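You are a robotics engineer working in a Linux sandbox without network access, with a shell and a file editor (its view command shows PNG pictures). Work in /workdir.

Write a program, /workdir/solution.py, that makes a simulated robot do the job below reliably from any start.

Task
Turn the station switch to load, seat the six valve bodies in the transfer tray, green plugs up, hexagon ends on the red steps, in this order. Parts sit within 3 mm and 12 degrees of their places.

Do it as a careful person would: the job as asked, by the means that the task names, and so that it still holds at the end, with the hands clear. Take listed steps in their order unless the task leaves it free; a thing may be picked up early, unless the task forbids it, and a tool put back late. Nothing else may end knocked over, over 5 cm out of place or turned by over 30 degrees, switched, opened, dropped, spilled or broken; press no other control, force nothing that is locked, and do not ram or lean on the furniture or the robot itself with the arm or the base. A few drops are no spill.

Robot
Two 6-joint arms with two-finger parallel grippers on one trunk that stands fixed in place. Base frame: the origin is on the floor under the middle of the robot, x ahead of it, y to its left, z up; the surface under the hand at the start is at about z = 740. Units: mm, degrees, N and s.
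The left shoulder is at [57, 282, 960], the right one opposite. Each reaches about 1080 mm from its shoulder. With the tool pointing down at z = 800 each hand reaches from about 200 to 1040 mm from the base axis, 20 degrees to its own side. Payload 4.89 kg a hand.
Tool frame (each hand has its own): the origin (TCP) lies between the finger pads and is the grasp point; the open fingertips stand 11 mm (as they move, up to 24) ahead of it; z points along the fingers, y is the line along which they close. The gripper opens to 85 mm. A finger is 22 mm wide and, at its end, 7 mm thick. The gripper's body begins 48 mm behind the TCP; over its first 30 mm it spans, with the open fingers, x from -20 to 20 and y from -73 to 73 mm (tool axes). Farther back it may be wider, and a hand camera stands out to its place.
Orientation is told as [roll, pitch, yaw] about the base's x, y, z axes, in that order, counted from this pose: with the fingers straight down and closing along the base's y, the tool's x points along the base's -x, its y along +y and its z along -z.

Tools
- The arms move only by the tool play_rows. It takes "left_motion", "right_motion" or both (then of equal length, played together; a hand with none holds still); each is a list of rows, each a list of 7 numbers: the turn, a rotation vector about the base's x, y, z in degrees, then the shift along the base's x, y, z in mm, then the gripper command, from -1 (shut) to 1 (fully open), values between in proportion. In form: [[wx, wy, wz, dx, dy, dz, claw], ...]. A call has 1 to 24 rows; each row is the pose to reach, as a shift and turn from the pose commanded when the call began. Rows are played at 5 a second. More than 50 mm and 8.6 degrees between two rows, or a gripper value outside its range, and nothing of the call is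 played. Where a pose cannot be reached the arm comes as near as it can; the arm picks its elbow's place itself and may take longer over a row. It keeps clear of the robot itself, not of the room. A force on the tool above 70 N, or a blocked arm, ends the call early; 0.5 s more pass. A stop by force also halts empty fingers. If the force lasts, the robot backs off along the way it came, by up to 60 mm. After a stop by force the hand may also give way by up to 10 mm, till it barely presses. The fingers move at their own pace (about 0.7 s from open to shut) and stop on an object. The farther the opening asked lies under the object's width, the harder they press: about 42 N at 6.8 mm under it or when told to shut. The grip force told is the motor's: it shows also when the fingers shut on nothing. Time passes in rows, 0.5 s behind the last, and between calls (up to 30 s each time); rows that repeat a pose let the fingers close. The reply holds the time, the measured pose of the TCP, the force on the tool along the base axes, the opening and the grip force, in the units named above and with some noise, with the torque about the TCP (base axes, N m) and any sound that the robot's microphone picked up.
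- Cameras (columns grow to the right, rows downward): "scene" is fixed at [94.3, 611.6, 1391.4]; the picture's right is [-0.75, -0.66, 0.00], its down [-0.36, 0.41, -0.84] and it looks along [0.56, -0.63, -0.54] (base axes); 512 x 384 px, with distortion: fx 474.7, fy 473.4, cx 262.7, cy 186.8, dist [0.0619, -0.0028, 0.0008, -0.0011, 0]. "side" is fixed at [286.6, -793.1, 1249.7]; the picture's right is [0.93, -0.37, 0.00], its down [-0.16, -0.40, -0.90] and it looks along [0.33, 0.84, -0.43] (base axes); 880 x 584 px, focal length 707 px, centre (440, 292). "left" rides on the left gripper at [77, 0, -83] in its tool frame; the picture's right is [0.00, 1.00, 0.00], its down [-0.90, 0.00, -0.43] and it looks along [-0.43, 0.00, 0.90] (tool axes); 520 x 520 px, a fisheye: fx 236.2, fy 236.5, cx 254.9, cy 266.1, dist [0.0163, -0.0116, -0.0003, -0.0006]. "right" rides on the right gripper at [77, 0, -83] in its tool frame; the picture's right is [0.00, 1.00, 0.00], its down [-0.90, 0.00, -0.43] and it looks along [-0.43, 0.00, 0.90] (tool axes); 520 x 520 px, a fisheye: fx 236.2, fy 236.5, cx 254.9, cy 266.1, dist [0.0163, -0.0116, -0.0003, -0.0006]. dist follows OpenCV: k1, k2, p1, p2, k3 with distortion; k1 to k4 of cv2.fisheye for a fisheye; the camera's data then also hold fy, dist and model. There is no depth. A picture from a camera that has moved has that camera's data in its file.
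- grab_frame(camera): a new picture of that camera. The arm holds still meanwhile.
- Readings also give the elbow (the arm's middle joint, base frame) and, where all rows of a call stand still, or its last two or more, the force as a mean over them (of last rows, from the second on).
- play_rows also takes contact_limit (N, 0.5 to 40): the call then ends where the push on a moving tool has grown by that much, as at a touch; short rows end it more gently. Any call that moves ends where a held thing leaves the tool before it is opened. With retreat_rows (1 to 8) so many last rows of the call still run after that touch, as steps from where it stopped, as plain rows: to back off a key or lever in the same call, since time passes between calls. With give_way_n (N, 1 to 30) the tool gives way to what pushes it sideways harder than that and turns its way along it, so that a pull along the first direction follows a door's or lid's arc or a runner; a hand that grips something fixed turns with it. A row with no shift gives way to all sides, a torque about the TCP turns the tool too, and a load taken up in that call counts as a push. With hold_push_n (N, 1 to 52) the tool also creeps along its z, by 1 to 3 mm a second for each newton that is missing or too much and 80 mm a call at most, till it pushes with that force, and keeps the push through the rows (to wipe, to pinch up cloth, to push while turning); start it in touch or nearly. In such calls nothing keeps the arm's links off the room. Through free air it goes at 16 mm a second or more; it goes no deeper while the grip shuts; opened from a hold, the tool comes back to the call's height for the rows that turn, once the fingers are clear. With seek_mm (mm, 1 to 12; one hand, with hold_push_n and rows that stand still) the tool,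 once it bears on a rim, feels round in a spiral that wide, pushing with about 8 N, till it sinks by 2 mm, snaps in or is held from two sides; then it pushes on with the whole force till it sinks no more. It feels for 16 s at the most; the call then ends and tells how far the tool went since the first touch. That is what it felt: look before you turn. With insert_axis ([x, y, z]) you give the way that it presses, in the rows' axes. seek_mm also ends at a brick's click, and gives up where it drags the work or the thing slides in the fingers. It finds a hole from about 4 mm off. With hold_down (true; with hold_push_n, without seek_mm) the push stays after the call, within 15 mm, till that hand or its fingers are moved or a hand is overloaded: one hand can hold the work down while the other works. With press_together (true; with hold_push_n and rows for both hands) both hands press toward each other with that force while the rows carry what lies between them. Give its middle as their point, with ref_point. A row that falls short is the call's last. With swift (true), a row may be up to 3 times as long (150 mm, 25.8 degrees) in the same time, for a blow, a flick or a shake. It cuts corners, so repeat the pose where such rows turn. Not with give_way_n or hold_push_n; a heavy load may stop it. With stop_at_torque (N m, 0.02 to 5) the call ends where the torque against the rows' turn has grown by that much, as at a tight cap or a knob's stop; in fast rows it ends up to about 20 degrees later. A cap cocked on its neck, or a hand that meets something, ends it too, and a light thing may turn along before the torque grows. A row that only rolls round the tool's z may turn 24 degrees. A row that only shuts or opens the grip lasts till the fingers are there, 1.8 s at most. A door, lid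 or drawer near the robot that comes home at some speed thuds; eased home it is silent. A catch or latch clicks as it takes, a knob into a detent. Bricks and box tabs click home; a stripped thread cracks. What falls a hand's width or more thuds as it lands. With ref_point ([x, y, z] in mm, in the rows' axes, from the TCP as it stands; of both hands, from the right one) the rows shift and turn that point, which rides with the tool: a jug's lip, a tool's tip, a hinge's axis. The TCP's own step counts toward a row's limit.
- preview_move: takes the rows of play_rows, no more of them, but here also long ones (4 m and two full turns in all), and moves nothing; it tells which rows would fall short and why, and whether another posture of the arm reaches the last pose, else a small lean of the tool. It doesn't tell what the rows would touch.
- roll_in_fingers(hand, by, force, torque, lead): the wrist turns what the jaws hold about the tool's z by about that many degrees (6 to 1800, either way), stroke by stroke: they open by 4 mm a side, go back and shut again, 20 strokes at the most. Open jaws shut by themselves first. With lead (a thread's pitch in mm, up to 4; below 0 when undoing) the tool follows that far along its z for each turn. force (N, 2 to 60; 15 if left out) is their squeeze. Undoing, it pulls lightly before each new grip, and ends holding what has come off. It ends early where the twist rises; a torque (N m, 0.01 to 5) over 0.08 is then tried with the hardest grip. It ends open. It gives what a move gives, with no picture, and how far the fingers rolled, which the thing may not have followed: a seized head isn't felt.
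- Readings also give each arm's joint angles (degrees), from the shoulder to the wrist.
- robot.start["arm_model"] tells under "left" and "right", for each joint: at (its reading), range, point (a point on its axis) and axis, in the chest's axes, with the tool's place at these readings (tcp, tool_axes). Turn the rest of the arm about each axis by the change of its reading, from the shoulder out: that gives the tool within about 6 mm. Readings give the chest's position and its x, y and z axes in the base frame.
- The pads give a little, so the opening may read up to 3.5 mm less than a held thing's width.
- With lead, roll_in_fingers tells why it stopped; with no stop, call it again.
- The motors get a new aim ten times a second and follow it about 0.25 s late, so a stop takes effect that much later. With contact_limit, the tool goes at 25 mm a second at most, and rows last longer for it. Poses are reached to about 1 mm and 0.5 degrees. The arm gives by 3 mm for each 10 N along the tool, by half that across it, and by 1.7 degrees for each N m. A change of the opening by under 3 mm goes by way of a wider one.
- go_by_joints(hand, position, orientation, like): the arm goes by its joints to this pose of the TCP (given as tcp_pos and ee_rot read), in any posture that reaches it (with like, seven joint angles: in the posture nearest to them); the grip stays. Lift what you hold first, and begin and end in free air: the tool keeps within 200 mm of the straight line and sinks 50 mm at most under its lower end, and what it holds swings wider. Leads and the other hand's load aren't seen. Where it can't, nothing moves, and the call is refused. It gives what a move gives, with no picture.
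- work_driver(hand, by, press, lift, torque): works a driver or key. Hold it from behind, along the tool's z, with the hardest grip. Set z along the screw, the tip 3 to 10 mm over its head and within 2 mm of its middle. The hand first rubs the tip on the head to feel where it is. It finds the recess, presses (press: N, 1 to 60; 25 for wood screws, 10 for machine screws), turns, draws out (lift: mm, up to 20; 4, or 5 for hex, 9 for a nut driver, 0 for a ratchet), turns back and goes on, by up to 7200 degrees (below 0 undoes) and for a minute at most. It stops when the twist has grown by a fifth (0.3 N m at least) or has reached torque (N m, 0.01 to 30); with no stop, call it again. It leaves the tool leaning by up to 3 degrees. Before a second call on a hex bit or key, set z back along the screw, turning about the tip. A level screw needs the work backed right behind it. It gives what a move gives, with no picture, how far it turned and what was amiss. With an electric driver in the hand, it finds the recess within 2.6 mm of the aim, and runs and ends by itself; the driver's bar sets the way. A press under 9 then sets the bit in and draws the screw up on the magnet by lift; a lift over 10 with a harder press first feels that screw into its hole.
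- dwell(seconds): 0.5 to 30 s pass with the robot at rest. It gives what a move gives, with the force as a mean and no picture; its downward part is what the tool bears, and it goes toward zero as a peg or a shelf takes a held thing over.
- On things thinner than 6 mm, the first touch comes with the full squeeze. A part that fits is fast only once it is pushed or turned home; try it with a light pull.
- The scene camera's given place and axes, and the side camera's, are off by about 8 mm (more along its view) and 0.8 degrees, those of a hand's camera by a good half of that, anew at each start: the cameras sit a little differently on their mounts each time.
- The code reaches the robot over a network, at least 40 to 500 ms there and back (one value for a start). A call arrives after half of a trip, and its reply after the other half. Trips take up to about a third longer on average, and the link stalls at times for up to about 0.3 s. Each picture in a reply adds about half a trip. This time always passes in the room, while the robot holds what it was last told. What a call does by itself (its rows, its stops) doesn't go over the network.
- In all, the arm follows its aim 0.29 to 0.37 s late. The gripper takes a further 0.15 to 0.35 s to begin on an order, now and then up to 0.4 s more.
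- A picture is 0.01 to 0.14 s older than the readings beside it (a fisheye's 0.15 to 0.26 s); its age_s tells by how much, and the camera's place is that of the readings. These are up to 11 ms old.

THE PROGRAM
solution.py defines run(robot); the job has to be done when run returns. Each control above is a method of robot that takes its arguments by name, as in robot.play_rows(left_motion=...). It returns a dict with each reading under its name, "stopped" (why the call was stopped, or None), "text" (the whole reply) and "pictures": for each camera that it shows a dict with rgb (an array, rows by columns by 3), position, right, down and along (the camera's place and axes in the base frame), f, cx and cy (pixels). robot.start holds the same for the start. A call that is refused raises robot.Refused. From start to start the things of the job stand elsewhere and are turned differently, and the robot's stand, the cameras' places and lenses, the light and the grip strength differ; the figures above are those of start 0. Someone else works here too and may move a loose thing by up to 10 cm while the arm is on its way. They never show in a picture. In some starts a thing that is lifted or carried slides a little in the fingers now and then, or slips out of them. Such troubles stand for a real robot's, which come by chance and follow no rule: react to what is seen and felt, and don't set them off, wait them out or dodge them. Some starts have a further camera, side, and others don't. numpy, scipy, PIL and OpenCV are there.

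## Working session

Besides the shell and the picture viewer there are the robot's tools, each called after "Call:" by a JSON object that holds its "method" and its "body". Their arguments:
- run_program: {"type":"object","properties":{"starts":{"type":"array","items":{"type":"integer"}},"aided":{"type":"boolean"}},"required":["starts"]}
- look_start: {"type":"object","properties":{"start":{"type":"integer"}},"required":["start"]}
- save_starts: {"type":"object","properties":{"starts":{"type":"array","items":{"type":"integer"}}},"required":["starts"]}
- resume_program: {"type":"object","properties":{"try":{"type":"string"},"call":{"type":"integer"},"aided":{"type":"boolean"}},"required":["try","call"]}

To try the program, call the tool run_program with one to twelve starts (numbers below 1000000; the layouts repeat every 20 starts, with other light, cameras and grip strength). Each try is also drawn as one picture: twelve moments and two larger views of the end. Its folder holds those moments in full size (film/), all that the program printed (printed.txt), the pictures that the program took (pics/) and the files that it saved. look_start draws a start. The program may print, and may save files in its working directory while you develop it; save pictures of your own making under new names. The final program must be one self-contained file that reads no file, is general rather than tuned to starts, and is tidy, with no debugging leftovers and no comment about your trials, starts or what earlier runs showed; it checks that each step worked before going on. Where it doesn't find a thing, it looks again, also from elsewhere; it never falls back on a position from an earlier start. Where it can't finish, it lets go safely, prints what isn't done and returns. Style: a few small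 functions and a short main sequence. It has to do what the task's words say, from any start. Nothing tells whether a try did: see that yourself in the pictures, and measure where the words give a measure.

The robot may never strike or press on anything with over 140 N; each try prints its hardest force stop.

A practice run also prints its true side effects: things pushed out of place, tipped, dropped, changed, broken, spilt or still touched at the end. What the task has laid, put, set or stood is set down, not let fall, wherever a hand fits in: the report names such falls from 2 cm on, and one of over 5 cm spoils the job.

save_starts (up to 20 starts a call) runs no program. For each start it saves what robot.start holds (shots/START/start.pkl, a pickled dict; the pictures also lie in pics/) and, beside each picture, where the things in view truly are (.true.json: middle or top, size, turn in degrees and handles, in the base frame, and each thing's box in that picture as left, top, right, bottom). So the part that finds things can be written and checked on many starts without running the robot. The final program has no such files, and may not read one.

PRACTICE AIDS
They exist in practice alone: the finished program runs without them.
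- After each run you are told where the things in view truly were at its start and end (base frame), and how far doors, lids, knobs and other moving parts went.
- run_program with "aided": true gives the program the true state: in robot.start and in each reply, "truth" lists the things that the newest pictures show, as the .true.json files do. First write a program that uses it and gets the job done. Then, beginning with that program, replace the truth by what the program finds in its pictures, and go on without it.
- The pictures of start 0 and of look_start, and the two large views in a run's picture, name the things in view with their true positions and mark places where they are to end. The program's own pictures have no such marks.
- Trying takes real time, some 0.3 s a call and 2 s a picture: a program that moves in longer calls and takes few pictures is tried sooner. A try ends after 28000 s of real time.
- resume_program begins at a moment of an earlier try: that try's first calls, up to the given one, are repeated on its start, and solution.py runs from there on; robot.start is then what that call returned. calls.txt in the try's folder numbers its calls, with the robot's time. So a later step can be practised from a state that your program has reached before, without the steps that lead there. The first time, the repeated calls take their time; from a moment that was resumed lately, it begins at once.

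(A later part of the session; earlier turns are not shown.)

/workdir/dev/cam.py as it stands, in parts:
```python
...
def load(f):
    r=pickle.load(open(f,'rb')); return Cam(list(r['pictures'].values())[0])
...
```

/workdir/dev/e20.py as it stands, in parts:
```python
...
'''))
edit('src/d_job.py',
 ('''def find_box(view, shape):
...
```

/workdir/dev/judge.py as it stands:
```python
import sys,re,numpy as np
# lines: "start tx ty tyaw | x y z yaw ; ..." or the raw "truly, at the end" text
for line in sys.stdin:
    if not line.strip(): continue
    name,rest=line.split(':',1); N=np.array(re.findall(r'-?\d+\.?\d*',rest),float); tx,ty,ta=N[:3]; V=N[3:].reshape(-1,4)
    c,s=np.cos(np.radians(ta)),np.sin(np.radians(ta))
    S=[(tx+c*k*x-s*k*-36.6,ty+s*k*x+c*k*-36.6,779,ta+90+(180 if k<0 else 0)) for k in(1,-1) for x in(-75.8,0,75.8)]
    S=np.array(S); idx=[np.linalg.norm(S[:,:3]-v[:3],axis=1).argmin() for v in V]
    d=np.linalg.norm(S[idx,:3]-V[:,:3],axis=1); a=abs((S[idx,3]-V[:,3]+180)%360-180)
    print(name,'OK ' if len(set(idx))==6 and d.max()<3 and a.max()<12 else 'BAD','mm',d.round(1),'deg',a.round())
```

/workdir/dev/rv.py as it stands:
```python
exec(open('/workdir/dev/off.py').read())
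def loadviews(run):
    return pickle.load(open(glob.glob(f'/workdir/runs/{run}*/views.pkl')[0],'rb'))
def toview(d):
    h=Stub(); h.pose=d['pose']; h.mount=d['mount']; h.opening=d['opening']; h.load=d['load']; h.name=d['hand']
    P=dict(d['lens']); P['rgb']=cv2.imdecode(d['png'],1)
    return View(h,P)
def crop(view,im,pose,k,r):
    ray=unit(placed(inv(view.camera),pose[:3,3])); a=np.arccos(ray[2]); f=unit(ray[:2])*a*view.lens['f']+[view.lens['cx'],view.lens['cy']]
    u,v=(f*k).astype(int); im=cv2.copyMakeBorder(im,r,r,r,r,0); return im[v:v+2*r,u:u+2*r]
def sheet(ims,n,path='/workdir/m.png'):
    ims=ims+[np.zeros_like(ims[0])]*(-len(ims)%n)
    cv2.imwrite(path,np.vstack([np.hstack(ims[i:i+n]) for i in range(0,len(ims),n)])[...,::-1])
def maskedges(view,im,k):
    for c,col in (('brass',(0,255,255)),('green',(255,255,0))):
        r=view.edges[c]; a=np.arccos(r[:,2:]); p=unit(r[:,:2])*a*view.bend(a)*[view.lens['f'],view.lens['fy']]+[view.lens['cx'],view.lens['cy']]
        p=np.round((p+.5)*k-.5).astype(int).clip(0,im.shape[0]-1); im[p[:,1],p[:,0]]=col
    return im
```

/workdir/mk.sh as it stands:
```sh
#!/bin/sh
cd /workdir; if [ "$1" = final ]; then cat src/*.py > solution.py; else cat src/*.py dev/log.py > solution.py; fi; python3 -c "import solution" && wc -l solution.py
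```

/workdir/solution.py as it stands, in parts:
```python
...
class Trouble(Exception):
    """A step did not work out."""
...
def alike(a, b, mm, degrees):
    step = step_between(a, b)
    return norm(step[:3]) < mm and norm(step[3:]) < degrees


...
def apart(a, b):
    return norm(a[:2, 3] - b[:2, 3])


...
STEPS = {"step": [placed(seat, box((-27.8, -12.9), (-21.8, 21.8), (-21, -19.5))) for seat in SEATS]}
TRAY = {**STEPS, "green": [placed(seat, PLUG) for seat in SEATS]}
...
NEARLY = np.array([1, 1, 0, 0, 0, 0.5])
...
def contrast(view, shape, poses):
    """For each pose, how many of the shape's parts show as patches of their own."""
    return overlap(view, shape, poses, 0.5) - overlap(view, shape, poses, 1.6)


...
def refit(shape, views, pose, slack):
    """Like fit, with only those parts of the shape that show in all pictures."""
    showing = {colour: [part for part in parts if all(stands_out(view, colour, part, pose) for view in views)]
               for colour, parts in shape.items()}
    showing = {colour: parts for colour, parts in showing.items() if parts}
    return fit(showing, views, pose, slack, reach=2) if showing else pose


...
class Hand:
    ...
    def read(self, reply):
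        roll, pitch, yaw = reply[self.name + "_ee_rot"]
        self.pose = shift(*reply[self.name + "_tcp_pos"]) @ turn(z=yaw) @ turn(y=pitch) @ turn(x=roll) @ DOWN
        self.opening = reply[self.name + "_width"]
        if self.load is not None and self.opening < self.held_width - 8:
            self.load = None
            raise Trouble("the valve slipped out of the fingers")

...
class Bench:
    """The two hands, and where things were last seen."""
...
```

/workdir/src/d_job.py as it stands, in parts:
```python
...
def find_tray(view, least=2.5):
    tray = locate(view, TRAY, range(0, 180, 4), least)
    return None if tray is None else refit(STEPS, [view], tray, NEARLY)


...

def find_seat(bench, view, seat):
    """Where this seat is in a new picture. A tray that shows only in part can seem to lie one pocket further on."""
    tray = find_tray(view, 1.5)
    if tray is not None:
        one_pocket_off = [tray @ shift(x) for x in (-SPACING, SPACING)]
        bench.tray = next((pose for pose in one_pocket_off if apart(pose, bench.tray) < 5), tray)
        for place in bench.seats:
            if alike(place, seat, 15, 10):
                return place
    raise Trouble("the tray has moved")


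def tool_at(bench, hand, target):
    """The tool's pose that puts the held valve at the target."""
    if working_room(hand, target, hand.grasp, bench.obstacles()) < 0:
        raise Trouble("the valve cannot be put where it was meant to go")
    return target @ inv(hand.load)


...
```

```bash
cd /workdir; python3 - <<'EOF'
p='src/d_job.py'; s=open(p).read()
old=s[s.index('def find_seat('):s.index('def tool_at(')]
new='''def find_seat(bench, view, seat):
    """Where this seat is in a new picture. The hand hides much of the tray, so a far-off match must be a better one."""
    tray = find_tray(view, 1.5)
    if tray is not None:
        before, now = contrast(view, TRAY, np.array([bench.tray, tray]))
        mistaken = apart(tray, bench.tray) > 30 and now < before + 0.5
        bench.tray = refit(STEPS, [view], bench.tray, NEARLY) if mistaken else tray
        for place in bench.seats:
            if alike(place, seat, 15, 10):
                return place
    raise Trouble("the tray has moved")


'''
open(p,'w').write(s.replace(old,new))
EOF
./mk.sh final; awk 'length>120' solution.py; grep -n SPACING solution.py; cat dev/off.py | head -20
cat > dev/t40.py <<'EOF'
exec(open('dev/rv.py').read())
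for f,ns in (('034_start62139',(107,108,109)),('033_start61094',(109,)),('026_start1399',(41,42)),('033_start61046',(125,126))):
  D=pickle.load(open(f'runs/{f}/views.pkl','rb'))
  for n in ns:
    d=D[n]; b=Bench.__new__(Bench); b.tray=d['tray']; v=toview(d)
    seat=min(b.seats,key=lambda s:apart(s,d['pose']))
    try: s=find_seat(b,v,seat); print(f,n,'tray moved',round(apart(b.tray,d['tray']),1),'seat moved',round(apart(s,seat),1))
    except Trouble as e: print(f,n,e, round(apart(b.tray,d['tray']),1))
EOF
python3 dev/t40.py
```

```text
1211 solution.py
111:SPACING = 75.8
112:SEATS = [turn(z=row) @ shift(x, -36.6, 31) @ turn(z=90) for row in (0, 180) for x in (-SPACING, 0, SPACING)]
import pickle,json,glob,time,sys,numpy as np,cv2
ns={}
import os
exec(compile(''.join(open(f).read() for f in sorted(glob.glob('/workdir/src/*.py'))),'sol','exec'),globals())
np.set_printoptions(precision=2,suppress=True,linewidth=170)
NOM=np.eye(4); NOM[:3,:3]=Rotation.from_matrix(np.array([[0,1,0],[-.9028,0,-.4301],[-.4301,0,.9028]]).T).as_matrix(); NOM[:3,3]=77,0,-83
class Stub: pass
def camT(P):
    T=np.eye(4); T[:3,:3]=Rotation.from_matrix(np.array([P['right'],P['down'],P['along']]).T).as_matrix(); T[:3,3]=P['position']; return T
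def mkview(P,corr=np.zeros(6),opening=85):
    h=Stub(); h.pose=camT(P)@inv(NOM); h.mount=NOM@shift(*corr[:3])@turn(*corr[3:]); h.opening=opening
    return View(h,P)
def yaw(T): return np.degrees(np.arctan2(T[1,0],T[0,0]))
def wrap(a,p=360): return (a+p/2)%p-p/2
def things(s):
    th={}
    for f in glob.glob(f'/workdir/shots/{s}/pics/*.true.json'):
        for t in json.load(open(f))['things']: th[(t['name'],tuple(t['centre']))]=t
    return list(th.values())
def draw(view,items,k=1):
034_start62139 107 tray moved 0.5 seat moved 0.5
034_start62139 108 tray moved 0.0 seat moved 0.0
034_start62139 109 the tray has moved 164.5
033_start61094 109 tray moved 0.2 seat moved 0.2
026_start1399 41 tray moved 0.9 seat moved 0.6
026_start1399 42 tray moved 75.9 seat moved 0.3
033_start61046 125 tray moved 2.2 seat moved 2.4
033_start61046 126 tray moved 1.8 seat moved 1.8
```

Call:
{"method": "run_program", "body": {"starts": [73001,73023,73045,73067,73089,73110,73132,73154,73176,73198]}}

```text
start 73001: the program ran to its end; ended at 403 s after 297 calls; force stops 0; side effects: none; picture: runs/035_start73001/film.png
truly, at the start (base frame, mm): station switch middle [638.0, 235.0, 806.0], turned to -40.0 degrees (shut -40.0, open 40.0); transfer tray middle [555.0, -71.0, 751.0], turned 17.0 degrees; plugged valve body middle [413.0, -244.0, 769.0], turned 1.0 degrees; plugged valve body middle [611.0, -405.0, 769.0], turned 170.0 degrees; plugged valve body middle [752.0, -303.0, 769.0], turned -91.0 degrees; plugged valve body middle [621.0, -322.0, 769.0], turned 96.0 degrees; plugged valve body middle [801.0, -368.0, 769.0], turned 180.0 degrees; plugged valve body middle [571.0, -522.0, 769.0], turned 122.0 degrees; leaflet middle [894.0, 23.0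, 873.0], turned -86.0 degrees
truly, at the end (base frame, mm): station switch middle [638.0, 235.0, 806.0], turned to 40.0 degrees (shut -40.0, open 40.0); transfer tray middle [555.0, -71.0, 751.0], turned 17.0 degrees; plugged valve body middle [618.0, -15.0, 779.0], turned -73.0 degrees; plugged valve body middle [545.0, -36.0, 779.0], turned -73.0 degrees; plugged valve body middle [566.0, -106.0, 779.0], turned 107.0 degrees; plugged valve body middle [492.0, -128.0, 779.0], turned 107.0 degrees; plugged valve body middle [639.0, -85.0, 779.0], turned 107.0 degrees; plugged valve body middle [472.0, -58.0, 779.0], turned -73.0 degrees
truly, parts that move: station switch turns from -40 (shut) to 40 (open) degrees: -40 at the start, -40 to 40 on the way, 40 at the end
The switch is at LOAD.
All six valves are seated.

start 73023: the program ran to its end; ended at 473 s after 373 calls; force stops 0; side effects: none; picture: runs/035_start73023/film.png
truly, at the start (base frame, mm): station switch middle [788.0, 285.0, 806.0], turned to -40.0 degrees (shut -40.0, open 40.0); transfer tray middle [694.0, 48.0, 751.0], turned 7.0 degrees; plugged valve body middle [700.0, -402.0, 769.0], turned 0.0 degrees; plugged valve body middle [802.0, -134.0, 769.0], turned -81.0 degrees; plugged valve body middle [690.0, -288.0, 769.0], turned -63.0 degrees; plugged valve body middle [906.0, -345.0, 769.0], turned 151.0 degrees; plugged valve body middle [694.0, -190.0, 769.0], turned -136.0 degrees; plugged valve body middle [905.0, -181.0, 769.0], turned -161.0 degrees
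truly, at the end (base frame, mm): station switch middle [788.0, 285.0, 806.0], turned to 40.0 degrees (shut -40.0, open 40.0); transfer tray middle [694.0, 48.0, 751.0], turned 7.0 degrees; plugged valve body middle [766.0, 93.0, 779.0], turned -83.0 degrees; plugged valve body middle [698.0, 12.0, 779.0], turned 97.0 degrees; plugged valve body middle [615.0, 75.0, 779.0], turned -83.0 degrees; plugged valve body middle [774.0, 20.0, 779.0], turned 97.0 degrees; plugged valve body middle [690.0, 84.0, 779.0], turned -83.0 degrees; plugged valve body middle [623.0, 3.0, 779.0], turned 97.0 degrees
truly, parts that move: station switch turns from -40 (shut) to 40 (open) degrees: -40 at the start, -40 to 40 on the way, 40 at the end
The switch is at LOAD.
Looking again: something is in the way of the fingers
Looking again: things do not lie as they did
All six valves are seated.

start 73045: the program ran to its end; ended at 545 s after 415 calls; force stops 0; side effects: none; picture: runs/035_start73045/film.png
truly, at the start (base frame, mm): station switch middle [738.0, 385.0, 806.0], turned to -40.0 degrees (shut -40.0, open 40.0); transfer tray middle [663.0, 143.0, 751.0], turned 135.0 degrees; plugged valve body middle [576.0, -74.0, 769.0], turned -35.0 degrees; plugged valve body middle [760.0, -229.0, 769.0], turned 16.0 degrees; plugged valve body middle [627.0, -236.0, 769.0], turned 132.0 degrees; plugged valve body middle [839.0, -359.0, 769.0], turned 49.0 degrees; plugged valve body middle [885.0, 6.0, 769.0], turned 81.0 degrees; plugged valve body middle [862.0, -118.0, 769.0], turned -45.0 degrees
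truly, at the end (base frame, mm): station switch middle [738.0, 385.0, 806.0], turned to 40.0 degrees (shut -40.0, open 40.0); transfer tray middle [663.0, 143.0, 751.0], turned 135.0 degrees; plugged valve body middle [688.0, 169.0, 779.0], turned -135.0 degrees; plugged valve body middle [635.0, 223.0, 779.0], turned -135.0 degrees; plugged valve body middle [582.0, 170.0, 779.0], turned 45.0 degrees; plugged valve body middle [692.0, 64.0, 779.0], turned 46.0 degrees; plugged valve body middle [637.0, 117.0, 779.0], turned 45.0 degrees; plugged valve body middle [742.0, 116.0, 779.0], turned -135.0 degrees
truly, parts that move: station switch turns from -40 (shut) to 40 (open) degrees: -40 at the start, -40 to 40 on the way, 40 at the end
The switch is at LOAD.
Looking again: the valve slipped out of the fingers
Looking again: the fingers did not close on the valve as they should
All six valves are seated.

start 73067: the program ran to its end; ended at 430 s after 309 calls; force stops 0; side effects: none; picture: runs/035_start73067/film.png
truly, at the start (base frame, mm): station switch middle [688.0, 285.0, 806.0], turned to -40.0 degrees (shut -40.0, open 40.0); transfer tray middle [548.0, -3.0, 751.0], turned -10.0 degrees; plugged valve body middle [824.0, -441.0, 769.0], turned 129.0 degrees; plugged valve body middle [530.0, -161.0, 769.0], turned -129.0 degrees; plugged valve body middle [599.0, -268.0, 769.0], turned 4.0 degrees; plugged valve body middle [889.0, -345.0, 769.0], turned 175.0 degrees; plugged valve body middle [797.0, -107.0, 769.0], turned 132.0 degrees; plugged valve body middle [801.0, -253.0, 769.0], turned 107.0 degrees; leaflet middle [959.0, -39.0, 873.0], turned -92.0 degrees
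truly, at the end (base frame, mm): station switch middle [688.0, 285.0, 806.0], turned to 40.0 degrees (shut -40.0, open 40.0); transfer tray middle [548.0, -3.0, 751.0], turned -10.0 degrees; plugged valve body middle [479.0, 46.0, 779.0], turned -100.0 degrees; plugged valve body middle [615.0, -52.0, 779.0], turned 80.0 degrees; plugged valve body middle [468.0, -26.0, 779.0], turned 80.0 degrees; plugged valve body middle [542.0, -40.0, 779.0], turned 80.0 degrees; plugged valve body middle [553.0, 33.0, 779.0], turned -100.0 degrees; plugged valve body middle [629.0, 21.0, 779.0], turned -100.0 degrees
truly, parts that move: station switch turns from -40 (shut) to 40 (open) degrees: -40 at the start, -40 to 40 on the way, 40 at the end
The switch is at LOAD.
Looking again: things do not lie as they did
All six valves are seated.

start 73089: the program ran to its end; ended at 466 s after 309 calls; force stops 0; side effects: none; picture: runs/035_start73089/film.png
truly, at the start (base frame, mm): station switch middle [688.0, 285.0, 806.0], turned to -40.0 degrees (shut -40.0, open 40.0); transfer tray middle [703.0, 57.0, 751.0], turned 169.0 degrees; plugged valve body middle [598.0, -236.0, 769.0], turned 41.0 degrees; plugged valve body middle [508.0, 28.0, 769.0], turned 14.0 degrees; plugged valve body middle [843.0, -255.0, 769.0], turned 104.0 degrees; plugged valve body middle [790.0, -166.0, 769.0], turned -155.0 degrees; plugged valve body middle [463.0, -110.0, 769.0], turned 90.0 degrees; plugged valve body middle [883.0, -345.0, 769.0], turned 6.0 degrees
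truly, at the end (base frame, mm): station switch middle [688.0, 285.0, 806.0], turned to 40.0 degrees (shut -40.0, open 40.0); transfer tray middle [703.0, 57.0, 751.0], turned 169.0 degrees; plugged valve body middle [622.0, 35.0, 779.0], turned 79.0 degrees; plugged valve body middle [770.0, 7.0, 779.0], turned 79.0 degrees; plugged valve body middle [710.0, 93.0, 779.0], turned -101.0 degrees; plugged valve body middle [785.0, 78.0, 779.0], turned -101.0 degrees; plugged valve body middle [636.0, 106.0, 779.0], turned -101.0 degrees; plugged valve body middle [695.0, 21.0, 779.0], turned 79.0 degrees
truly, parts that move: station switch turns from -40 (shut) to 40 (open) degrees: -40 at the start, -40 to 40 on the way, 40 at the end
The switch is at LOAD.
All six valves are seated.

start 73110: the program ran to its end; ended at 419 s after 299 calls; force stops 0; side effects: none; picture: runs/035_start73110/film.png
truly, at the start (base frame, mm): station switch middle [788.0, 235.0, 806.0], turned to -40.0 degrees (shut -40.0, open 40.0); transfer tray middle [699.0, 21.0, 751.0], turned 149.0 degrees; plugged valve body middle [927.0, -324.0, 769.0], turned -10.0 degrees; plugged valve body middle [702.0, -178.0, 769.0], turned -18.0 degrees; plugged valve body middle [800.0, -457.0, 769.0], turned -151.0 degrees; plugged valve body middle [863.0, -196.0, 769.0], turned 80.0 degrees; plugged valve body middle [717.0, -339.0, 769.0], turned -116.0 degrees; plugged valve body middle [933.0, -17.0, 769.0], turned -145.0 degrees
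truly, at the end (base frame, mm): station switch middle [788.0, 235.0, 806.0], turned to 40.0 degrees (shut -40.0, open 40.0); transfer tray middle [699.0, 21.0, 751.0], turned 149.0 degrees; plugged valve body middle [681.0, -10.0, 779.0], turned 59.0 degrees; plugged valve body middle [718.0, 53.0, 779.0], turned -121.0 degrees; plugged valve body middle [652.0, 91.0, 779.0], turned -120.0 degrees; plugged valve body middle [783.0, 14.0, 779.0], turned -121.0 degrees; plugged valve body middle [615.0, 29.0, 779.0], turned 59.0 degrees; plugged valve body middle [746.0, -49.0, 779.0], turned 60.0 degrees
truly, parts that move: station switch turns from -40 (shut) to 40 (open) degrees: -40 at the start, -40 to 40 on the way, 40 at the end
The switch is at LOAD.
All six valves are seated.

start 73132: the program ran to its end; ended at 412 s after 317 calls; force stops 0; side effects: none; picture: runs/035_start73132/film.png
truly, at the start (base frame, mm): station switch middle [688.0, 235.0, 806.0], turned to -40.0 degrees (shut -40.0, open 40.0); transfer tray middle [646.0, 29.0, 751.0], turned 174.0 degrees; plugged valve body middle [529.0, -233.0, 769.0], turned -42.0 degrees; plugged valve body middle [502.0, -390.0, 769.0], turned -82.0 degrees; plugged valve body middle [816.0, -421.0, 769.0], turned 125.0 degrees; plugged valve body middle [464.0, -53.0, 769.0], turned -104.0 degrees; plugged valve body middle [631.0, -240.0, 769.0], turned 91.0 degrees; plugged valve body middle [596.0, -375.0, 769.0], turned -66.0 degrees
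truly, at the end (base frame, mm): station switch middle [688.0, 235.0, 806.0], turned to 40.0 degrees (shut -40.0, open 40.0); transfer tray middle [646.0, 29.0, 751.0], turned 174.0 degrees; plugged valve body middle [726.0, 57.0, 779.0], turned -96.0 degrees; plugged valve body middle [566.0, 0.0, 779.0], turned 84.0 degrees; plugged valve body middle [718.0, -16.0, 779.0], turned 84.0 degrees; plugged valve body middle [575.0, 73.0, 779.0], turned -96.0 degrees; plugged valve body middle [650.0, 65.0, 779.0], turned -96.0 degrees; plugged valve body middle [642.0, -8.0, 779.0], turned 84.0 degrees
truly, parts that move: station switch turns from -40 (shut) to 40 (open) degrees: -40 at the start, -40 to 40 on the way, 40 at the end
The switch is at LOAD.
Looking again: the fingers did not close on the valve as they should
All six valves are seated.

start 73154: the program ran to its end; ended at 457 s after 301 calls; force stops 0; side effects: none; picture: runs/035_start73154/film.png
truly, at the start (base frame, mm): station switch middle [738.0, 385.0, 806.0], turned to -40.0 degrees (shut -40.0, open 40.0); transfer tray middle [735.0, 97.0, 751.0], turned 162.0 degrees; plugged valve body middle [766.0, -87.0, 769.0], turned 46.0 degrees; plugged valve body middle [880.0, -158.0, 769.0], turned 51.0 degrees; plugged valve body middle [771.0, -387.0, 769.0], turned 31.0 degrees; plugged valve body middle [773.0, -183.0, 769.0], turned -29.0 degrees; plugged valve body middle [605.0, -207.0, 769.0], turned -24.0 degrees; plugged valve body middle [557.0, -127.0, 769.0], turned 94.0 degrees
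truly, at the end (base frame, mm): station switch middle [738.0, 385.0, 806.0], turned to 40.0 degrees (shut -40.0, open 40.0); transfer tray middle [735.0, 96.0, 751.0], turned 162.0 degrees; plugged valve body middle [746.0, 131.0, 779.0], turned -109.0 degrees; plugged valve body middle [674.0, 155.0, 779.0], turned -108.0 degrees; plugged valve body middle [650.0, 86.0, 779.0], turned 72.0 degrees; plugged valve body middle [796.0, 38.0, 779.0], turned 72.0 degrees; plugged valve body middle [723.0, 62.0, 779.0], turned 72.0 degrees; plugged valve body middle [819.0, 108.0, 779.0], turned -108.0 degrees
truly, parts that move: station switch turns from -40 (shut) to 40 (open) degrees: -40 at the start, -40 to 40 on the way, 40 at the end
The switch is at LOAD.
All six valves are seated.

start 73176: the program ran to its end; ended at 424 s after 326 calls; force stops 0; side effects: none; picture: runs/035_start73176/film.png
truly, at the start (base frame, mm): station switch middle [788.0, 285.0, 806.0], turned to -40.0 degrees (shut -40.0, open 40.0); transfer tray middle [718.0, -6.0, 751.0], turned 93.0 degrees; plugged valve body middle [556.0, -130.0, 769.0], turned -168.0 degrees; plugged valve body middle [850.0, -343.0, 769.0], turned -36.0 degrees; plugged valve body middle [556.0, -271.0, 769.0], turned -94.0 degrees; plugged valve body middle [638.0, -225.0, 769.0], turned 30.0 degrees; plugged valve body middle [723.0, -497.0, 769.0], turned -36.0 degrees; plugged valve body middle [925.0, -131.0, 769.0], turned -152.0 degrees
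truly, at the end (base frame, mm): station switch middle [788.0, 285.0, 806.0], turned to 40.0 degrees (shut -40.0, open 40.0); transfer tray middle [718.0, -6.0, 751.0], turned 93.0 degrees; plugged valve body middle [678.0, 67.0, 779.0], turned 3.0 degrees; plugged valve body middle [682.0, -8.0, 779.0], turned 2.0 degrees; plugged valve body middle [754.0, -4.0, 779.0], turned -177.0 degrees; plugged valve body middle [758.0, -81.0, 779.0], turned -177.0 degrees; plugged valve body middle [752.0, 71.0, 779.0], turned -178.0 degrees; plugged valve body middle [685.0, -85.0, 779.0], turned 2.0 degrees
truly, parts that move: station switch turns from -40 (shut) to 40 (open) degrees: -40 at the start, -40 to 40 on the way, 40 at the end
The switch is at LOAD.
Trying again: the valve does not come to rest at its place
All six valves are seated.

start 73198: the program ran to its end; ended at 376 s after 292 calls; force stops 0; side effects: none; picture: runs/035_start73198/film.png
truly, at the start (base frame, mm): station switch middle [688.0, 385.0, 806.0], turned to -40.0 degrees (shut -40.0, open 40.0); transfer tray middle [630.0, 146.0, 751.0], turned 76.0 degrees; plugged valve body middle [590.0, -175.0, 769.0], turned 91.0 degrees; plugged valve body middle [732.0, -117.0, 769.0], turned 162.0 degrees; plugged valve body middle [965.0, -220.0, 769.0], turned 36.0 degrees; plugged valve body middle [830.0, -49.0, 769.0], turned 6.0 degrees; plugged valve body middle [773.0, -221.0, 769.0], turned -33.0 degrees; plugged valve body middle [555.0, -74.0, 769.0], turned 5.0 degrees
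truly, at the end (base frame, mm): station switch middle [688.0, 385.0, 806.0], turned to 40.0 degrees (shut -40.0, open 40.0); transfer tray middle [630.0, 146.0, 751.0], turned 76.0 degrees; plugged valve body middle [613.0, 229.0, 779.0], turned -14.0 degrees; plugged valve body middle [646.0, 63.0, 779.0], turned 166.0 degrees; plugged valve body middle [576.0, 82.0, 779.0], turned -14.0 degrees; plugged valve body middle [665.0, 137.0, 779.0], turned 167.0 degrees; plugged valve body middle [594.0, 154.0, 779.0], turned -14.0 degrees; plugged valve body middle [683.0, 210.0, 779.0], turned 166.0 degrees
truly, parts that move: station switch turns from -40 (shut) to 40 (open) degrees: -40 at the start, -40 to 40 on the way, 40 at the end
The switch is at LOAD.
All six valves are seated.
```

```bash
cd /workdir; python3 dev/judge.py <<'EOF'
73001: 555 -71 17; 618 -15 779 -73; 545 -36 779 -73; 566 -106 779 107; 492 -128 779 107; 639 -85 779 107; 472 -58 779 -73
73023: 694 48 7; 766 93 779 -83; 698 12 779 97; 615 75 779 -83; 774 20 779 97; 690 84 779 -83; 623 3 779 97
73045: 663 143 135; 688 169 779 -135; 635 223 779 -135; 582 170 779 45; 692 64 779 46; 637 117 779 45; 742 116 779 -135
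73067: 548 -3 -10; 479 46 779 -100; 615 -52 779 80; 468 -26 779 80; 542 -40 779 80; 553 33 779 -100; 629 21 779 -100
73089: 703 57 169; 622 35 779 79; 770 7 779 79; 710 93 779 -101; 785 78 779 -101; 636 106 779 -101; 695 21 779 79
73110: 699 21 149; 681 -10 779 59; 718 53 779 -121; 652 91 779 -120; 783 14 779 -121; 615 29 779 59; 746 -49 779 60
73132: 646 29 174; 726 57 779 -96; 566 0 779 84; 718 -16 779 84; 575 73 779 -96; 650 65 779 -96; 642 -8 779 84
73154: 735 96 162; 746 131 779 -109; 674 155 779 -108; 650 86 779 72; 796 38 779 72; 723 62 779 72; 819 108 779 -108
73176: 718 -6 93; 678 67 779 3; 682 -8 779 2; 754 -4 779 -177; 758 -81 779 -177; 752 71 779 -178; 685 -85 779 2
73198: 630 146 76; 613 229 779 -14; 646 63 779 166; 576 82 779 -14; 665 137 779 167; 594 154 779 -14; 683 210 779 166
EOF
ls runs/035_start73045 runs/035_start73045/film; cat runs/035_start73045/printed.txt; cat src/*.py | cmp - solution.py && echo same; grep -n "open(\|pickle\|truth\|imwrite" solution.py; python3 -m pyflakes solution.py 2>&1 | head
```

```text
73001 OK  mm [1.7 0.7 0.3 1.2 1.4 0.2] deg [0. 0. 0. 0. 0. 0.]
73023 OK  mm [1.3 0.6 0.7 1.  0.6 0.6] deg [0. 0. 0. 0. 0. 0.]
73045 OK  mm [0.9 0.6 1.7 1.4 0.2 0.9] deg [0. 0. 0. 1. 0. 0.]
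73067 OK  mm [0.7 1.3 1.  1.  1.4 1.1] deg [0. 0. 0. 0. 0. 0.]
73089 OK  mm [0.7 0.6 0.1 0.8 1.5 1. ] deg [0. 0. 0. 0. 0. 0.]
73110 OK  mm [0.9 0.6 1.  0.7 0.4 1. ] deg [0. 0. 1. 0. 0. 1.]
73132 OK  mm [0.9 0.9 0.8 0.6 0.4 0.6] deg [0. 0. 0. 0. 0. 0.]
73154 OK  mm [0.4 0.8 2.1 0.3 1.1 0.9] deg [1. 0. 0. 0. 0. 0.]
73176 OK  mm [0.9 0.6 0.6 1.3 1.5 1.4] deg [0. 1. 0. 0. 1. 1.]
73198 OK  mm [0.6 1.3 0.7 0.5 1.  1.1] deg [0. 0. 0. 1. 0. 0.]
runs/035_start73045:
calls.txt
film
film.png
pics
printed.txt
solution.py

runs/035_start73045/film:
00_0s.png
01_22s.png
02_47s.png
03_75s.png
04_102s.png
05_134s.png
06_169s.png
07_218s.png
08_273s.png
09_361s.png
10_448s.png
11_545s.png
The switch is at LOAD.
Looking again: the valve slipped out of the fingers
Looking again: the fingers did not close on the valve as they should
All six valves are seated.
same
python3.13: No module named pyflakes
```

View /workdir/runs/035_start73045/film.png

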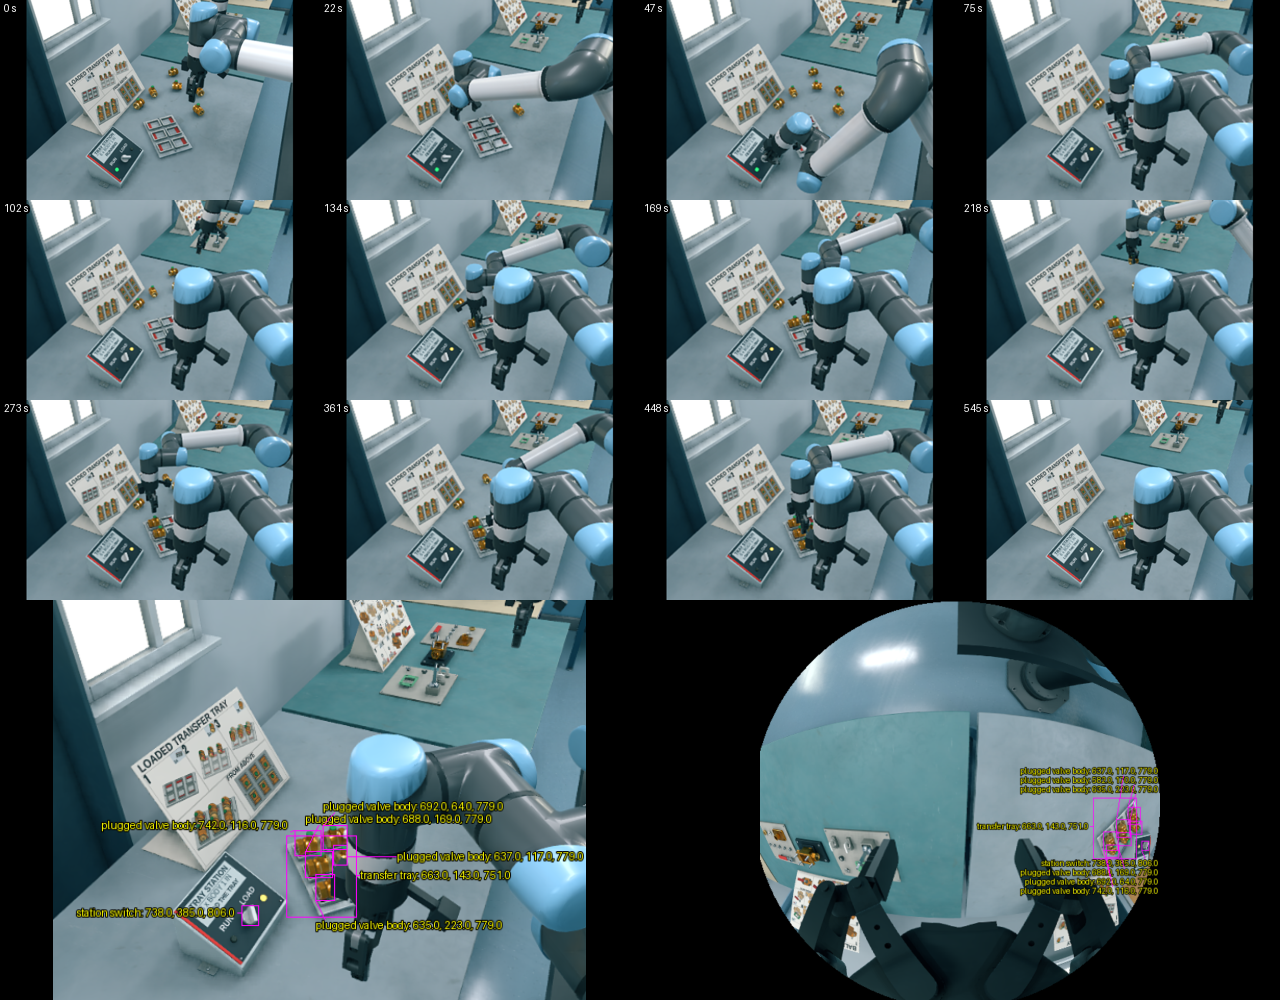

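```bash
cd /workdir; python3 - <<'EOF'
import glob,cv2,numpy as np
ims=[]
for s in (73045,73154,73176):
    f=sorted(glob.glob(f'runs/035_start{s}/pics/*right.png')+glob.glob(f'runs/035_start{s}/pics/*left.png'))
    print(len(f),f[-1])
    im=cv2.imread(f[-1]); ims.append(im)
cv2.imwrite('end_trays.png',np.hstack(ims))
EOF
```

```text
67 runs/035_start73045/pics/458_right.png
48 runs/035_start73154/pics/342_right.png
52 runs/035_start73176/pics/364_right.png
```

View /workdir/end_trays.png

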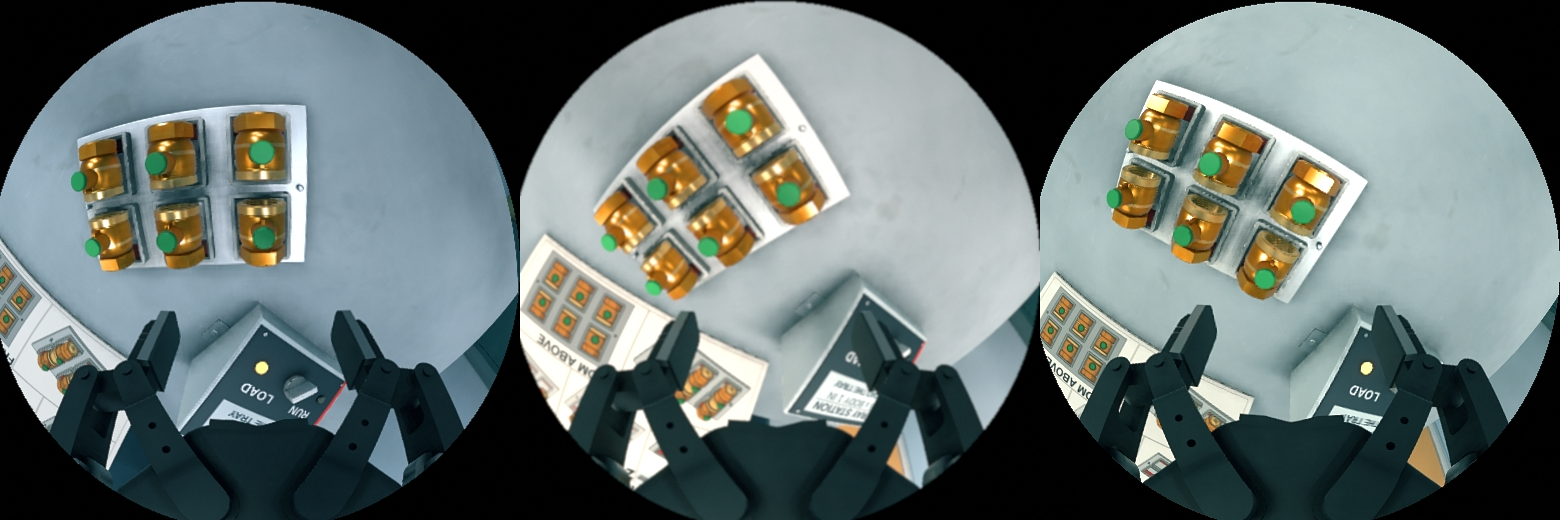

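Call:
{"method": "run_program", "body": {"starts": [84000,84022,84044,84066,84088,84111,84133,84155,84177,84199]}}

```text
start 84000: the program ran to its end; ended at 669 s after 410 calls; force stops 0; side effects: none; picture: runs/036_start84000/film.png
truly, at the start (base frame, mm): station switch middle [638.0, 335.0, 806.0], turned to -40.0 degrees (shut -40.0, open 40.0); transfer tray middle [593.0, 106.0, 751.0], turned -30.0 degrees; plugged valve body middle [773.0, -222.0, 769.0], turned -136.0 degrees; plugged valve body middle [751.0, -134.0, 769.0], turned 3.0 degrees; plugged valve body middle [469.0, -311.0, 769.0], turned -158.0 degrees; plugged valve body middle [731.0, -307.0, 769.0], turned 25.0 degrees; plugged valve body middle [562.0, -243.0, 769.0], turned 117.0 degrees; plugged valve body middle [446.0, -72.0, 769.0], turned -99.0 degrees; leaflet middle [921.0, -4.0, 873.0], turned -90.0 degrees
truly, at the end (base frame, mm): station switch middle [638.0, 335.0, 806.0], turned to 40.0 degrees (shut -40.0, open 40.0); transfer tray middle [593.0, 106.0, 751.0], turned -30.0 degrees; plugged valve body middle [611.0, 137.0, 779.0], turned -120.0 degrees; plugged valve body middle [677.0, 99.0, 779.0], turned -120.0 degrees; plugged valve body middle [574.0, 74.0, 779.0], turned 60.0 degrees; plugged valve body middle [545.0, 176.0, 779.0], turned -120.0 degrees; plugged valve body middle [509.0, 113.0, 779.0], turned 60.0 degrees; plugged valve body middle [638.0, 36.0, 779.0], turned 60.0 degrees
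truly, parts that move: station switch turns from -40 (shut) to 40 (open) degrees: -40 at the start, -40 to 40 on the way, 40 at the end
The switch is at LOAD.
Looking again: the valve slipped out of the fingers
Looking again: the valve slipped out of the fingers
Looking again: the valve slipped out of the fingers
All six valves are seated.

start 84022: the program ran to its end; ended at 431 s after 308 calls; force stops 0; side effects: none; picture: runs/036_start84022/film.png
truly, at the start (base frame, mm): station switch middle [788.0, 385.0, 806.0], turned to -40.0 degrees (shut -40.0, open 40.0); transfer tray middle [623.0, 244.0, 751.0], turned 138.0 degrees; plugged valve body middle [780.0, -148.0, 769.0], turned -55.0 degrees; plugged valve body middle [703.0, 4.0, 769.0], turned -4.0 degrees; plugged valve body middle [680.0, -122.0, 769.0], turned -149.0 degrees; plugged valve body middle [620.0, -282.0, 769.0], turned 15.0 degrees; plugged valve body middle [874.0, -230.0, 769.0], turned 139.0 degrees; plugged valve body middle [922.0, -84.0, 769.0], turned -75.0 degrees
truly, at the end (base frame, mm): station switch middle [788.0, 385.0, 806.0], turned to 39.9 degrees (shut -40.0, open 40.0); transfer tray middle [623.0, 244.0, 751.0], turned 138.0 degrees; plugged valve body middle [542.0, 267.0, 779.0], turned 48.0 degrees; plugged valve body middle [704.0, 219.0, 779.0], turned -132.0 degrees; plugged valve body middle [598.0, 216.0, 779.0], turned 49.0 degrees; plugged valve body middle [590.0, 322.0, 779.0], turned -132.0 degrees; plugged valve body middle [648.0, 271.0, 779.0], turned -132.0 degrees; plugged valve body middle [654.0, 165.0, 779.0], turned 48.0 degrees
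truly, parts that move: station switch turns from -40 (shut) to 40 (open) degrees: -40 at the start, -40 to 39.9 on the way, 39.9 at the end
The switch is at LOAD.
All six valves are seated.

start 84044: the program ran to its end; ended at 1062 s after 683 calls; force stops 0; side effects: none; picture: runs/036_start84044/film.png
truly, at the start (base frame, mm): station switch middle [738.0, 235.0, 806.0], turned to -40.0 degrees (shut -40.0, open 40.0); transfer tray middle [757.0, -14.0, 751.0], turned 147.0 degrees; plugged valve body middle [501.0, -412.0, 769.0], turned 68.0 degrees; plugged valve body middle [683.0, -331.0, 769.0], turned 175.0 degrees; plugged valve body middle [673.0, -247.0, 769.0], turned -46.0 degrees; plugged valve body middle [819.0, -207.0, 769.0], turned -81.0 degrees; plugged valve body middle [739.0, -446.0, 769.0], turned -111.0 degrees; plugged valve body middle [830.0, -283.0, 769.0], turned 174.0 degrees
truly, at the end (base frame, mm): station switch middle [738.0, 235.0, 806.0], turned to 39.7 degrees (shut -40.0, open 40.0); transfer tray middle [757.0, -14.0, 751.0], turned 147.0 degrees; plugged valve body middle [737.0, -45.0, 779.0], turned 56.0 degrees; plugged valve body middle [674.0, -3.0, 779.0], turned 57.0 degrees; plugged valve body middle [801.0, -87.0, 779.0], turned 57.0 degrees; plugged valve body middle [841.0, -26.0, 779.0], turned -123.0 degrees; plugged valve body middle [714.0, 58.0, 779.0], turned -123.0 degrees; plugged valve body middle [778.0, 17.0, 779.0], turned -124.0 degrees
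truly, parts that move: station switch turns from -40 (shut) to 40 (open) degrees: -40 at the start, -40 to 39.7 on the way, 39.7 at the end
The switch is at LOAD.
Looking again: the valve slipped out of the fingers
Looking again: the valve slipped out of the fingers
Looking again: the valve slipped out of the fingers
Looking again: the valve slipped out of the fingers
Looking again: things do not lie as they did
Looking again: the valve slipped out of the fingers
Looking again: the valve slipped out of the fingers
All six valves are seated.

start 84066: the program ran to its end; ended at 458 s after 323 calls; force stops 0; side effects: none; picture: runs/036_start84066/film.png
truly, at the start (base frame, mm): station switch middle [738.0, 285.0, 806.0], turned to -40.0 degrees (shut -40.0, open 40.0); transfer tray middle [775.0, 66.0, 751.0], turned -12.0 degrees; plugged valve body middle [652.0, -199.0, 769.0], turned 159.0 degrees; plugged valve body middle [539.0, -394.0, 769.0], turned -166.0 degrees; plugged valve body middle [637.0, -324.0, 769.0], turned 120.0 degrees; plugged valve body middle [766.0, -239.0, 769.0], turned 15.0 degrees; plugged valve body middle [833.0, -146.0, 769.0], turned -85.0 degrees; plugged valve body middle [868.0, -261.0, 769.0], turned -77.0 degrees
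truly, at the end (base frame, mm): station switch middle [738.0, 285.0, 806.0], turned to 40.0 degrees (shut -40.0, open 40.0); transfer tray middle [775.0, 66.0, 751.0], turned -12.0 degrees; plugged valve body middle [693.0, 46.0, 779.0], turned 78.0 degrees; plugged valve body middle [857.0, 87.0, 779.0], turned -102.0 degrees; plugged valve body middle [842.0, 15.0, 779.0], turned 78.0 degrees; plugged valve body middle [768.0, 30.0, 779.0], turned 79.0 degrees; plugged valve body middle [782.0, 101.0, 779.0], turned -102.0 degrees; plugged valve body middle [708.0, 117.0, 779.0], turned -102.0 degrees
truly, parts that move: station switch turns from -40 (shut) to 40 (open) degrees: -40 at the start, -40 to 40 on the way, 40 at the end
The switch is at LOAD.
Looking again: the valve slipped out of the fingers
All six valves are seated.

start 84088: the program ran to its end; ended at 527 s after 374 calls; force stops 0; side effects: none; picture: runs/036_start84088/film.png
truly, at the start (base frame, mm): station switch middle [738.0, 285.0, 806.0], turned to -40.0 degrees (shut -40.0, open 40.0); transfer tray middle [731.0, 43.0, 751.0], turned -11.0 degrees; plugged valve body middle [706.0, -213.0, 769.0], turned 143.0 degrees; plugged valve body middle [602.0, -129.0, 769.0], turned 38.0 degrees; plugged valve body middle [754.0, -336.0, 769.0], turned -109.0 degrees; plugged valve body middle [671.0, -428.0, 769.0], turned -59.0 degrees; plugged valve body middle [842.0, -207.0, 769.0], turned 104.0 degrees; plugged valve body middle [1006.0, -344.0, 769.0], turned 57.0 degrees
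truly, at the end (base frame, mm): station switch middle [738.0, 285.0, 806.0], turned to 40.0 degrees (shut -40.0, open 40.0); transfer tray middle [731.0, 43.0, 751.0], turned -11.0 degrees; plugged valve body middle [723.0, 6.0, 779.0], turned 78.0 degrees; plugged valve body middle [650.0, 22.0, 779.0], turned 79.0 degrees; plugged valve body middle [739.0, 79.0, 779.0], turned -101.0 degrees; plugged valve body middle [664.0, 94.0, 779.0], turned -101.0 degrees; plugged valve body middle [814.0, 64.0, 779.0], turned -102.0 degrees; plugged valve body middle [799.0, -8.0, 779.0], turned 78.0 degrees
truly, parts that move: station switch turns from -40 (shut) to 40 (open) degrees: -40 at the start, -40 to 40 on the way, 40 at the end
The switch is at LOAD.
Looking again: the valve slipped out of the fingers
Looking again: the valve slipped out of the fingers
Looking again: the valve slipped out of the fingers
All six valves are seated.

start 84111: the program ran to its end; ended at 418 s after 302 calls; force stops 0; side effects: none; picture: runs/036_start84111/film.png
truly, at the start (base frame, mm): station switch middle [638.0, 335.0, 806.0], turned to -40.0 degrees (shut -40.0, open 40.0); transfer tray middle [670.0, 104.0, 751.0], turned 4.0 degrees; plugged valve body middle [468.0, 65.0, 769.0], turned -98.0 degrees; plugged valve body middle [821.0, -294.0, 769.0], turned 144.0 degrees; plugged valve body middle [511.0, -32.0, 769.0], turned -151.0 degrees; plugged valve body middle [519.0, -259.0, 769.0], turned 33.0 degrees; plugged valve body middle [693.0, -63.0, 769.0], turned -18.0 degrees; plugged valve body middle [678.0, -229.0, 769.0], turned -72.0 degrees
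truly, at the end (base frame, mm): station switch middle [638.0, 335.0, 806.0], turned to 40.0 degrees (shut -40.0, open 40.0); transfer tray middle [670.0, 104.0, 751.0], turned 4.0 degrees; plugged valve body middle [747.0, 72.0, 779.0], turned 93.0 degrees; plugged valve body middle [743.0, 145.0, 779.0], turned -86.0 degrees; plugged valve body middle [591.0, 136.0, 779.0], turned -86.0 degrees; plugged valve body middle [672.0, 68.0, 779.0], turned 93.0 degrees; plugged valve body middle [596.0, 63.0, 779.0], turned 94.0 degrees; plugged valve body middle [668.0, 140.0, 779.0], turned -87.0 degrees
truly, parts that move: station switch turns from -40 (shut) to 40 (open) degrees: -40 at the start, -40 to 40 on the way, 40 at the end
The switch is at LOAD.
All six valves are seated.

start 84133: the program ran to its end; ended at 649 s after 468 calls; force stops 0; side effects: none; picture: runs/036_start84133/film.png
truly, at the start (base frame, mm): station switch middle [738.0, 385.0, 806.0], turned to -40.0 degrees (shut -40.0, open 40.0); transfer tray middle [801.0, 68.0, 751.0], turned -86.0 degrees; plugged valve body middle [867.0, -260.0, 769.0], turned 71.0 degrees; plugged valve body middle [790.0, -217.0, 769.0], turned -119.0 degrees; plugged valve body middle [641.0, -279.0, 769.0], turned -32.0 degrees; plugged valve body middle [654.0, 10.0, 769.0], turned 98.0 degrees; plugged valve body middle [855.0, -120.0, 769.0], turned 33.0 degrees; plugged valve body middle [703.0, -191.0, 769.0], turned -135.0 degrees
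truly, at the end (base frame, mm): station switch middle [738.0, 385.0, 806.0], turned to 40.0 degrees (shut -40.0, open 40.0); transfer tray middle [801.0, 68.0, 751.0], turned -86.0 degrees; plugged valve body middle [760.0, 142.0, 779.0], turned 4.0 degrees; plugged valve body middle [843.0, -7.0, 779.0], turned -177.0 degrees; plugged valve body middle [765.0, 66.0, 779.0], turned 4.0 degrees; plugged valve body middle [833.0, 145.0, 779.0], turned -177.0 degrees; plugged valve body middle [770.0, -11.0, 779.0], turned 4.0 degrees; plugged valve body middle [838.0, 70.0, 779.0], turned -177.0 degrees
truly, parts that move: station switch turns from -40 (shut) to 40 (open) degrees: -40 at the start, -40 to 40 on the way, 40 at the end
The switch is at LOAD.
Looking again: the valve slipped out of the fingers
Looking again: the fingers did not close on the valve as they should
Looking again: the valve slipped out of the fingers
All six valves are seated.

start 84155: the program ran to its end; ended at 460 s after 318 calls; force stops 0; side effects: none; picture: runs/036_start84155/film.png
truly, at the start (base frame, mm): station switch middle [638.0, 335.0, 806.0], turned to -40.0 degrees (shut -40.0, open 40.0); transfer tray middle [628.0, 94.0, 751.0], turned -171.0 degrees; plugged valve body middle [476.0, -106.0, 769.0], turned -7.0 degrees; plugged valve body middle [793.0, -213.0, 769.0], turned 93.0 degrees; plugged valve body middle [562.0, -187.0, 769.0], turned -134.0 degrees; plugged valve body middle [740.0, -371.0, 769.0], turned 53.0 degrees; plugged valve body middle [692.0, -136.0, 769.0], turned 141.0 degrees; plugged valve body middle [791.0, -126.0, 769.0], turned 82.0 degrees
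truly, at the end (base frame, mm): station switch middle [638.0, 335.0, 806.0], turned to 40.0 degrees (shut -40.0, open 40.0); transfer tray middle [628.0, 94.0, 751.0], turned -171.0 degrees; plugged valve body middle [633.0, 58.0, 779.0], turned 98.0 degrees; plugged valve body middle [558.0, 47.0, 779.0], turned 99.0 degrees; plugged valve body middle [698.0, 142.0, 779.0], turned -81.0 degrees; plugged valve body middle [708.0, 70.0, 779.0], turned 99.0 degrees; plugged valve body middle [622.0, 130.0, 779.0], turned -81.0 degrees; plugged valve body middle [547.0, 119.0, 779.0], turned -81.0 degrees
truly, parts that move: station switch turns from -40 (shut) to 40 (open) degrees: -40 at the start, -40 to 40 on the way, 40 at the end
The switch is at LOAD.
Looking again: things do not lie as they did
All six valves are seated.

start 84177: the program ran to its end; ended at 760 s after 553 calls; force stops 0; side effects: none; picture: runs/036_start84177/film.png
truly, at the start (base frame, mm): station switch middle [638.0, 335.0, 806.0], turned to -40.0 degrees (shut -40.0, open 40.0); transfer tray middle [722.0, 85.0, 751.0], turned -80.0 degrees; plugged valve body middle [660.0, -135.0, 769.0], turned -125.0 degrees; plugged valve body middle [501.0, -67.0, 769.0], turned 148.0 degrees; plugged valve body middle [783.0, -291.0, 769.0], turned 170.0 degrees; plugged valve body middle [458.0, -274.0, 769.0], turned 84.0 degrees; plugged valve body middle [622.0, -355.0, 769.0], turned 56.0 degrees; plugged valve body middle [759.0, -118.0, 769.0], turned -99.0 degrees
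truly, at the end (base frame, mm): station switch middle [638.0, 335.0, 806.0], turned to 40.0 degrees (shut -40.0, open 40.0); transfer tray middle [722.0, 85.0, 751.0], turned -80.0 degrees; plugged valve body middle [685.0, 79.0, 779.0], turned 10.0 degrees; plugged valve body middle [757.0, 92.0, 779.0], turned -170.0 degrees; plugged valve body middle [744.0, 167.0, 779.0], turned -170.0 degrees; plugged valve body middle [673.0, 153.0, 779.0], turned 10.0 degrees; plugged valve body middle [771.0, 17.0, 779.0], turned -170.0 degrees; plugged valve body middle [699.0, 4.0, 779.0], turned 10.0 degrees
truly, parts that move: station switch turns from -40 (shut) to 40 (open) degrees: -40 at the start, -40 to 40 on the way, 40 at the end
The switch is at LOAD.
Looking again: things do not lie as they did
Looking again: the valve slipped out of the fingers
Looking again: the valve slipped out of the fingers
Looking again: the valve slipped out of the fingers
Looking again: things do not lie as they did
Looking again: things do not lie as they did
All six valves are seated.

start 84199: the program ran to its end; ended at 449 s after 297 calls; force stops 0; side effects: none; picture: runs/036_start84199/film.png
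truly, at the start (base frame, mm): station switch middle [788.0, 285.0, 806.0], turned to -40.0 degrees (shut -40.0, open 40.0); transfer tray middle [788.0, 23.0, 751.0], turned -161.0 degrees; plugged valve body middle [740.0, -282.0, 769.0], turned -152.0 degrees; plugged valve body middle [654.0, -225.0, 769.0], turned -153.0 degrees; plugged valve body middle [840.0, -303.0, 769.0], turned -152.0 degrees; plugged valve body middle [873.0, -139.0, 769.0], turned 7.0 degrees; plugged valve body middle [771.0, -168.0, 769.0], turned 175.0 degrees; plugged valve body middle [925.0, -214.0, 769.0], turned -167.0 degrees
truly, at the end (base frame, mm): station switch middle [788.0, 285.0, 806.0], turned to 39.9 degrees (shut -40.0, open 40.0); transfer tray middle [788.0, 23.0, 751.0], turned -161.0 degrees; plugged valve body middle [848.0, 83.0, 779.0], turned -71.0 degrees; plugged valve body middle [871.0, 14.0, 779.0], turned 110.0 degrees; plugged valve body middle [705.0, 32.0, 779.0], turned -71.0 degrees; plugged valve body middle [776.0, 57.0, 779.0], turned -71.0 degrees; plugged valve body middle [728.0, -37.0, 779.0], turned 110.0 degrees; plugged valve body middle [801.0, -12.0, 779.0], turned 109.0 degrees
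truly, parts that move: station switch turns from -40 (shut) to 40 (open) degrees: -40 at the start, -40 to 40 on the way, 39.9 at the end
The switch is at LOAD.
All six valves are seated.
```

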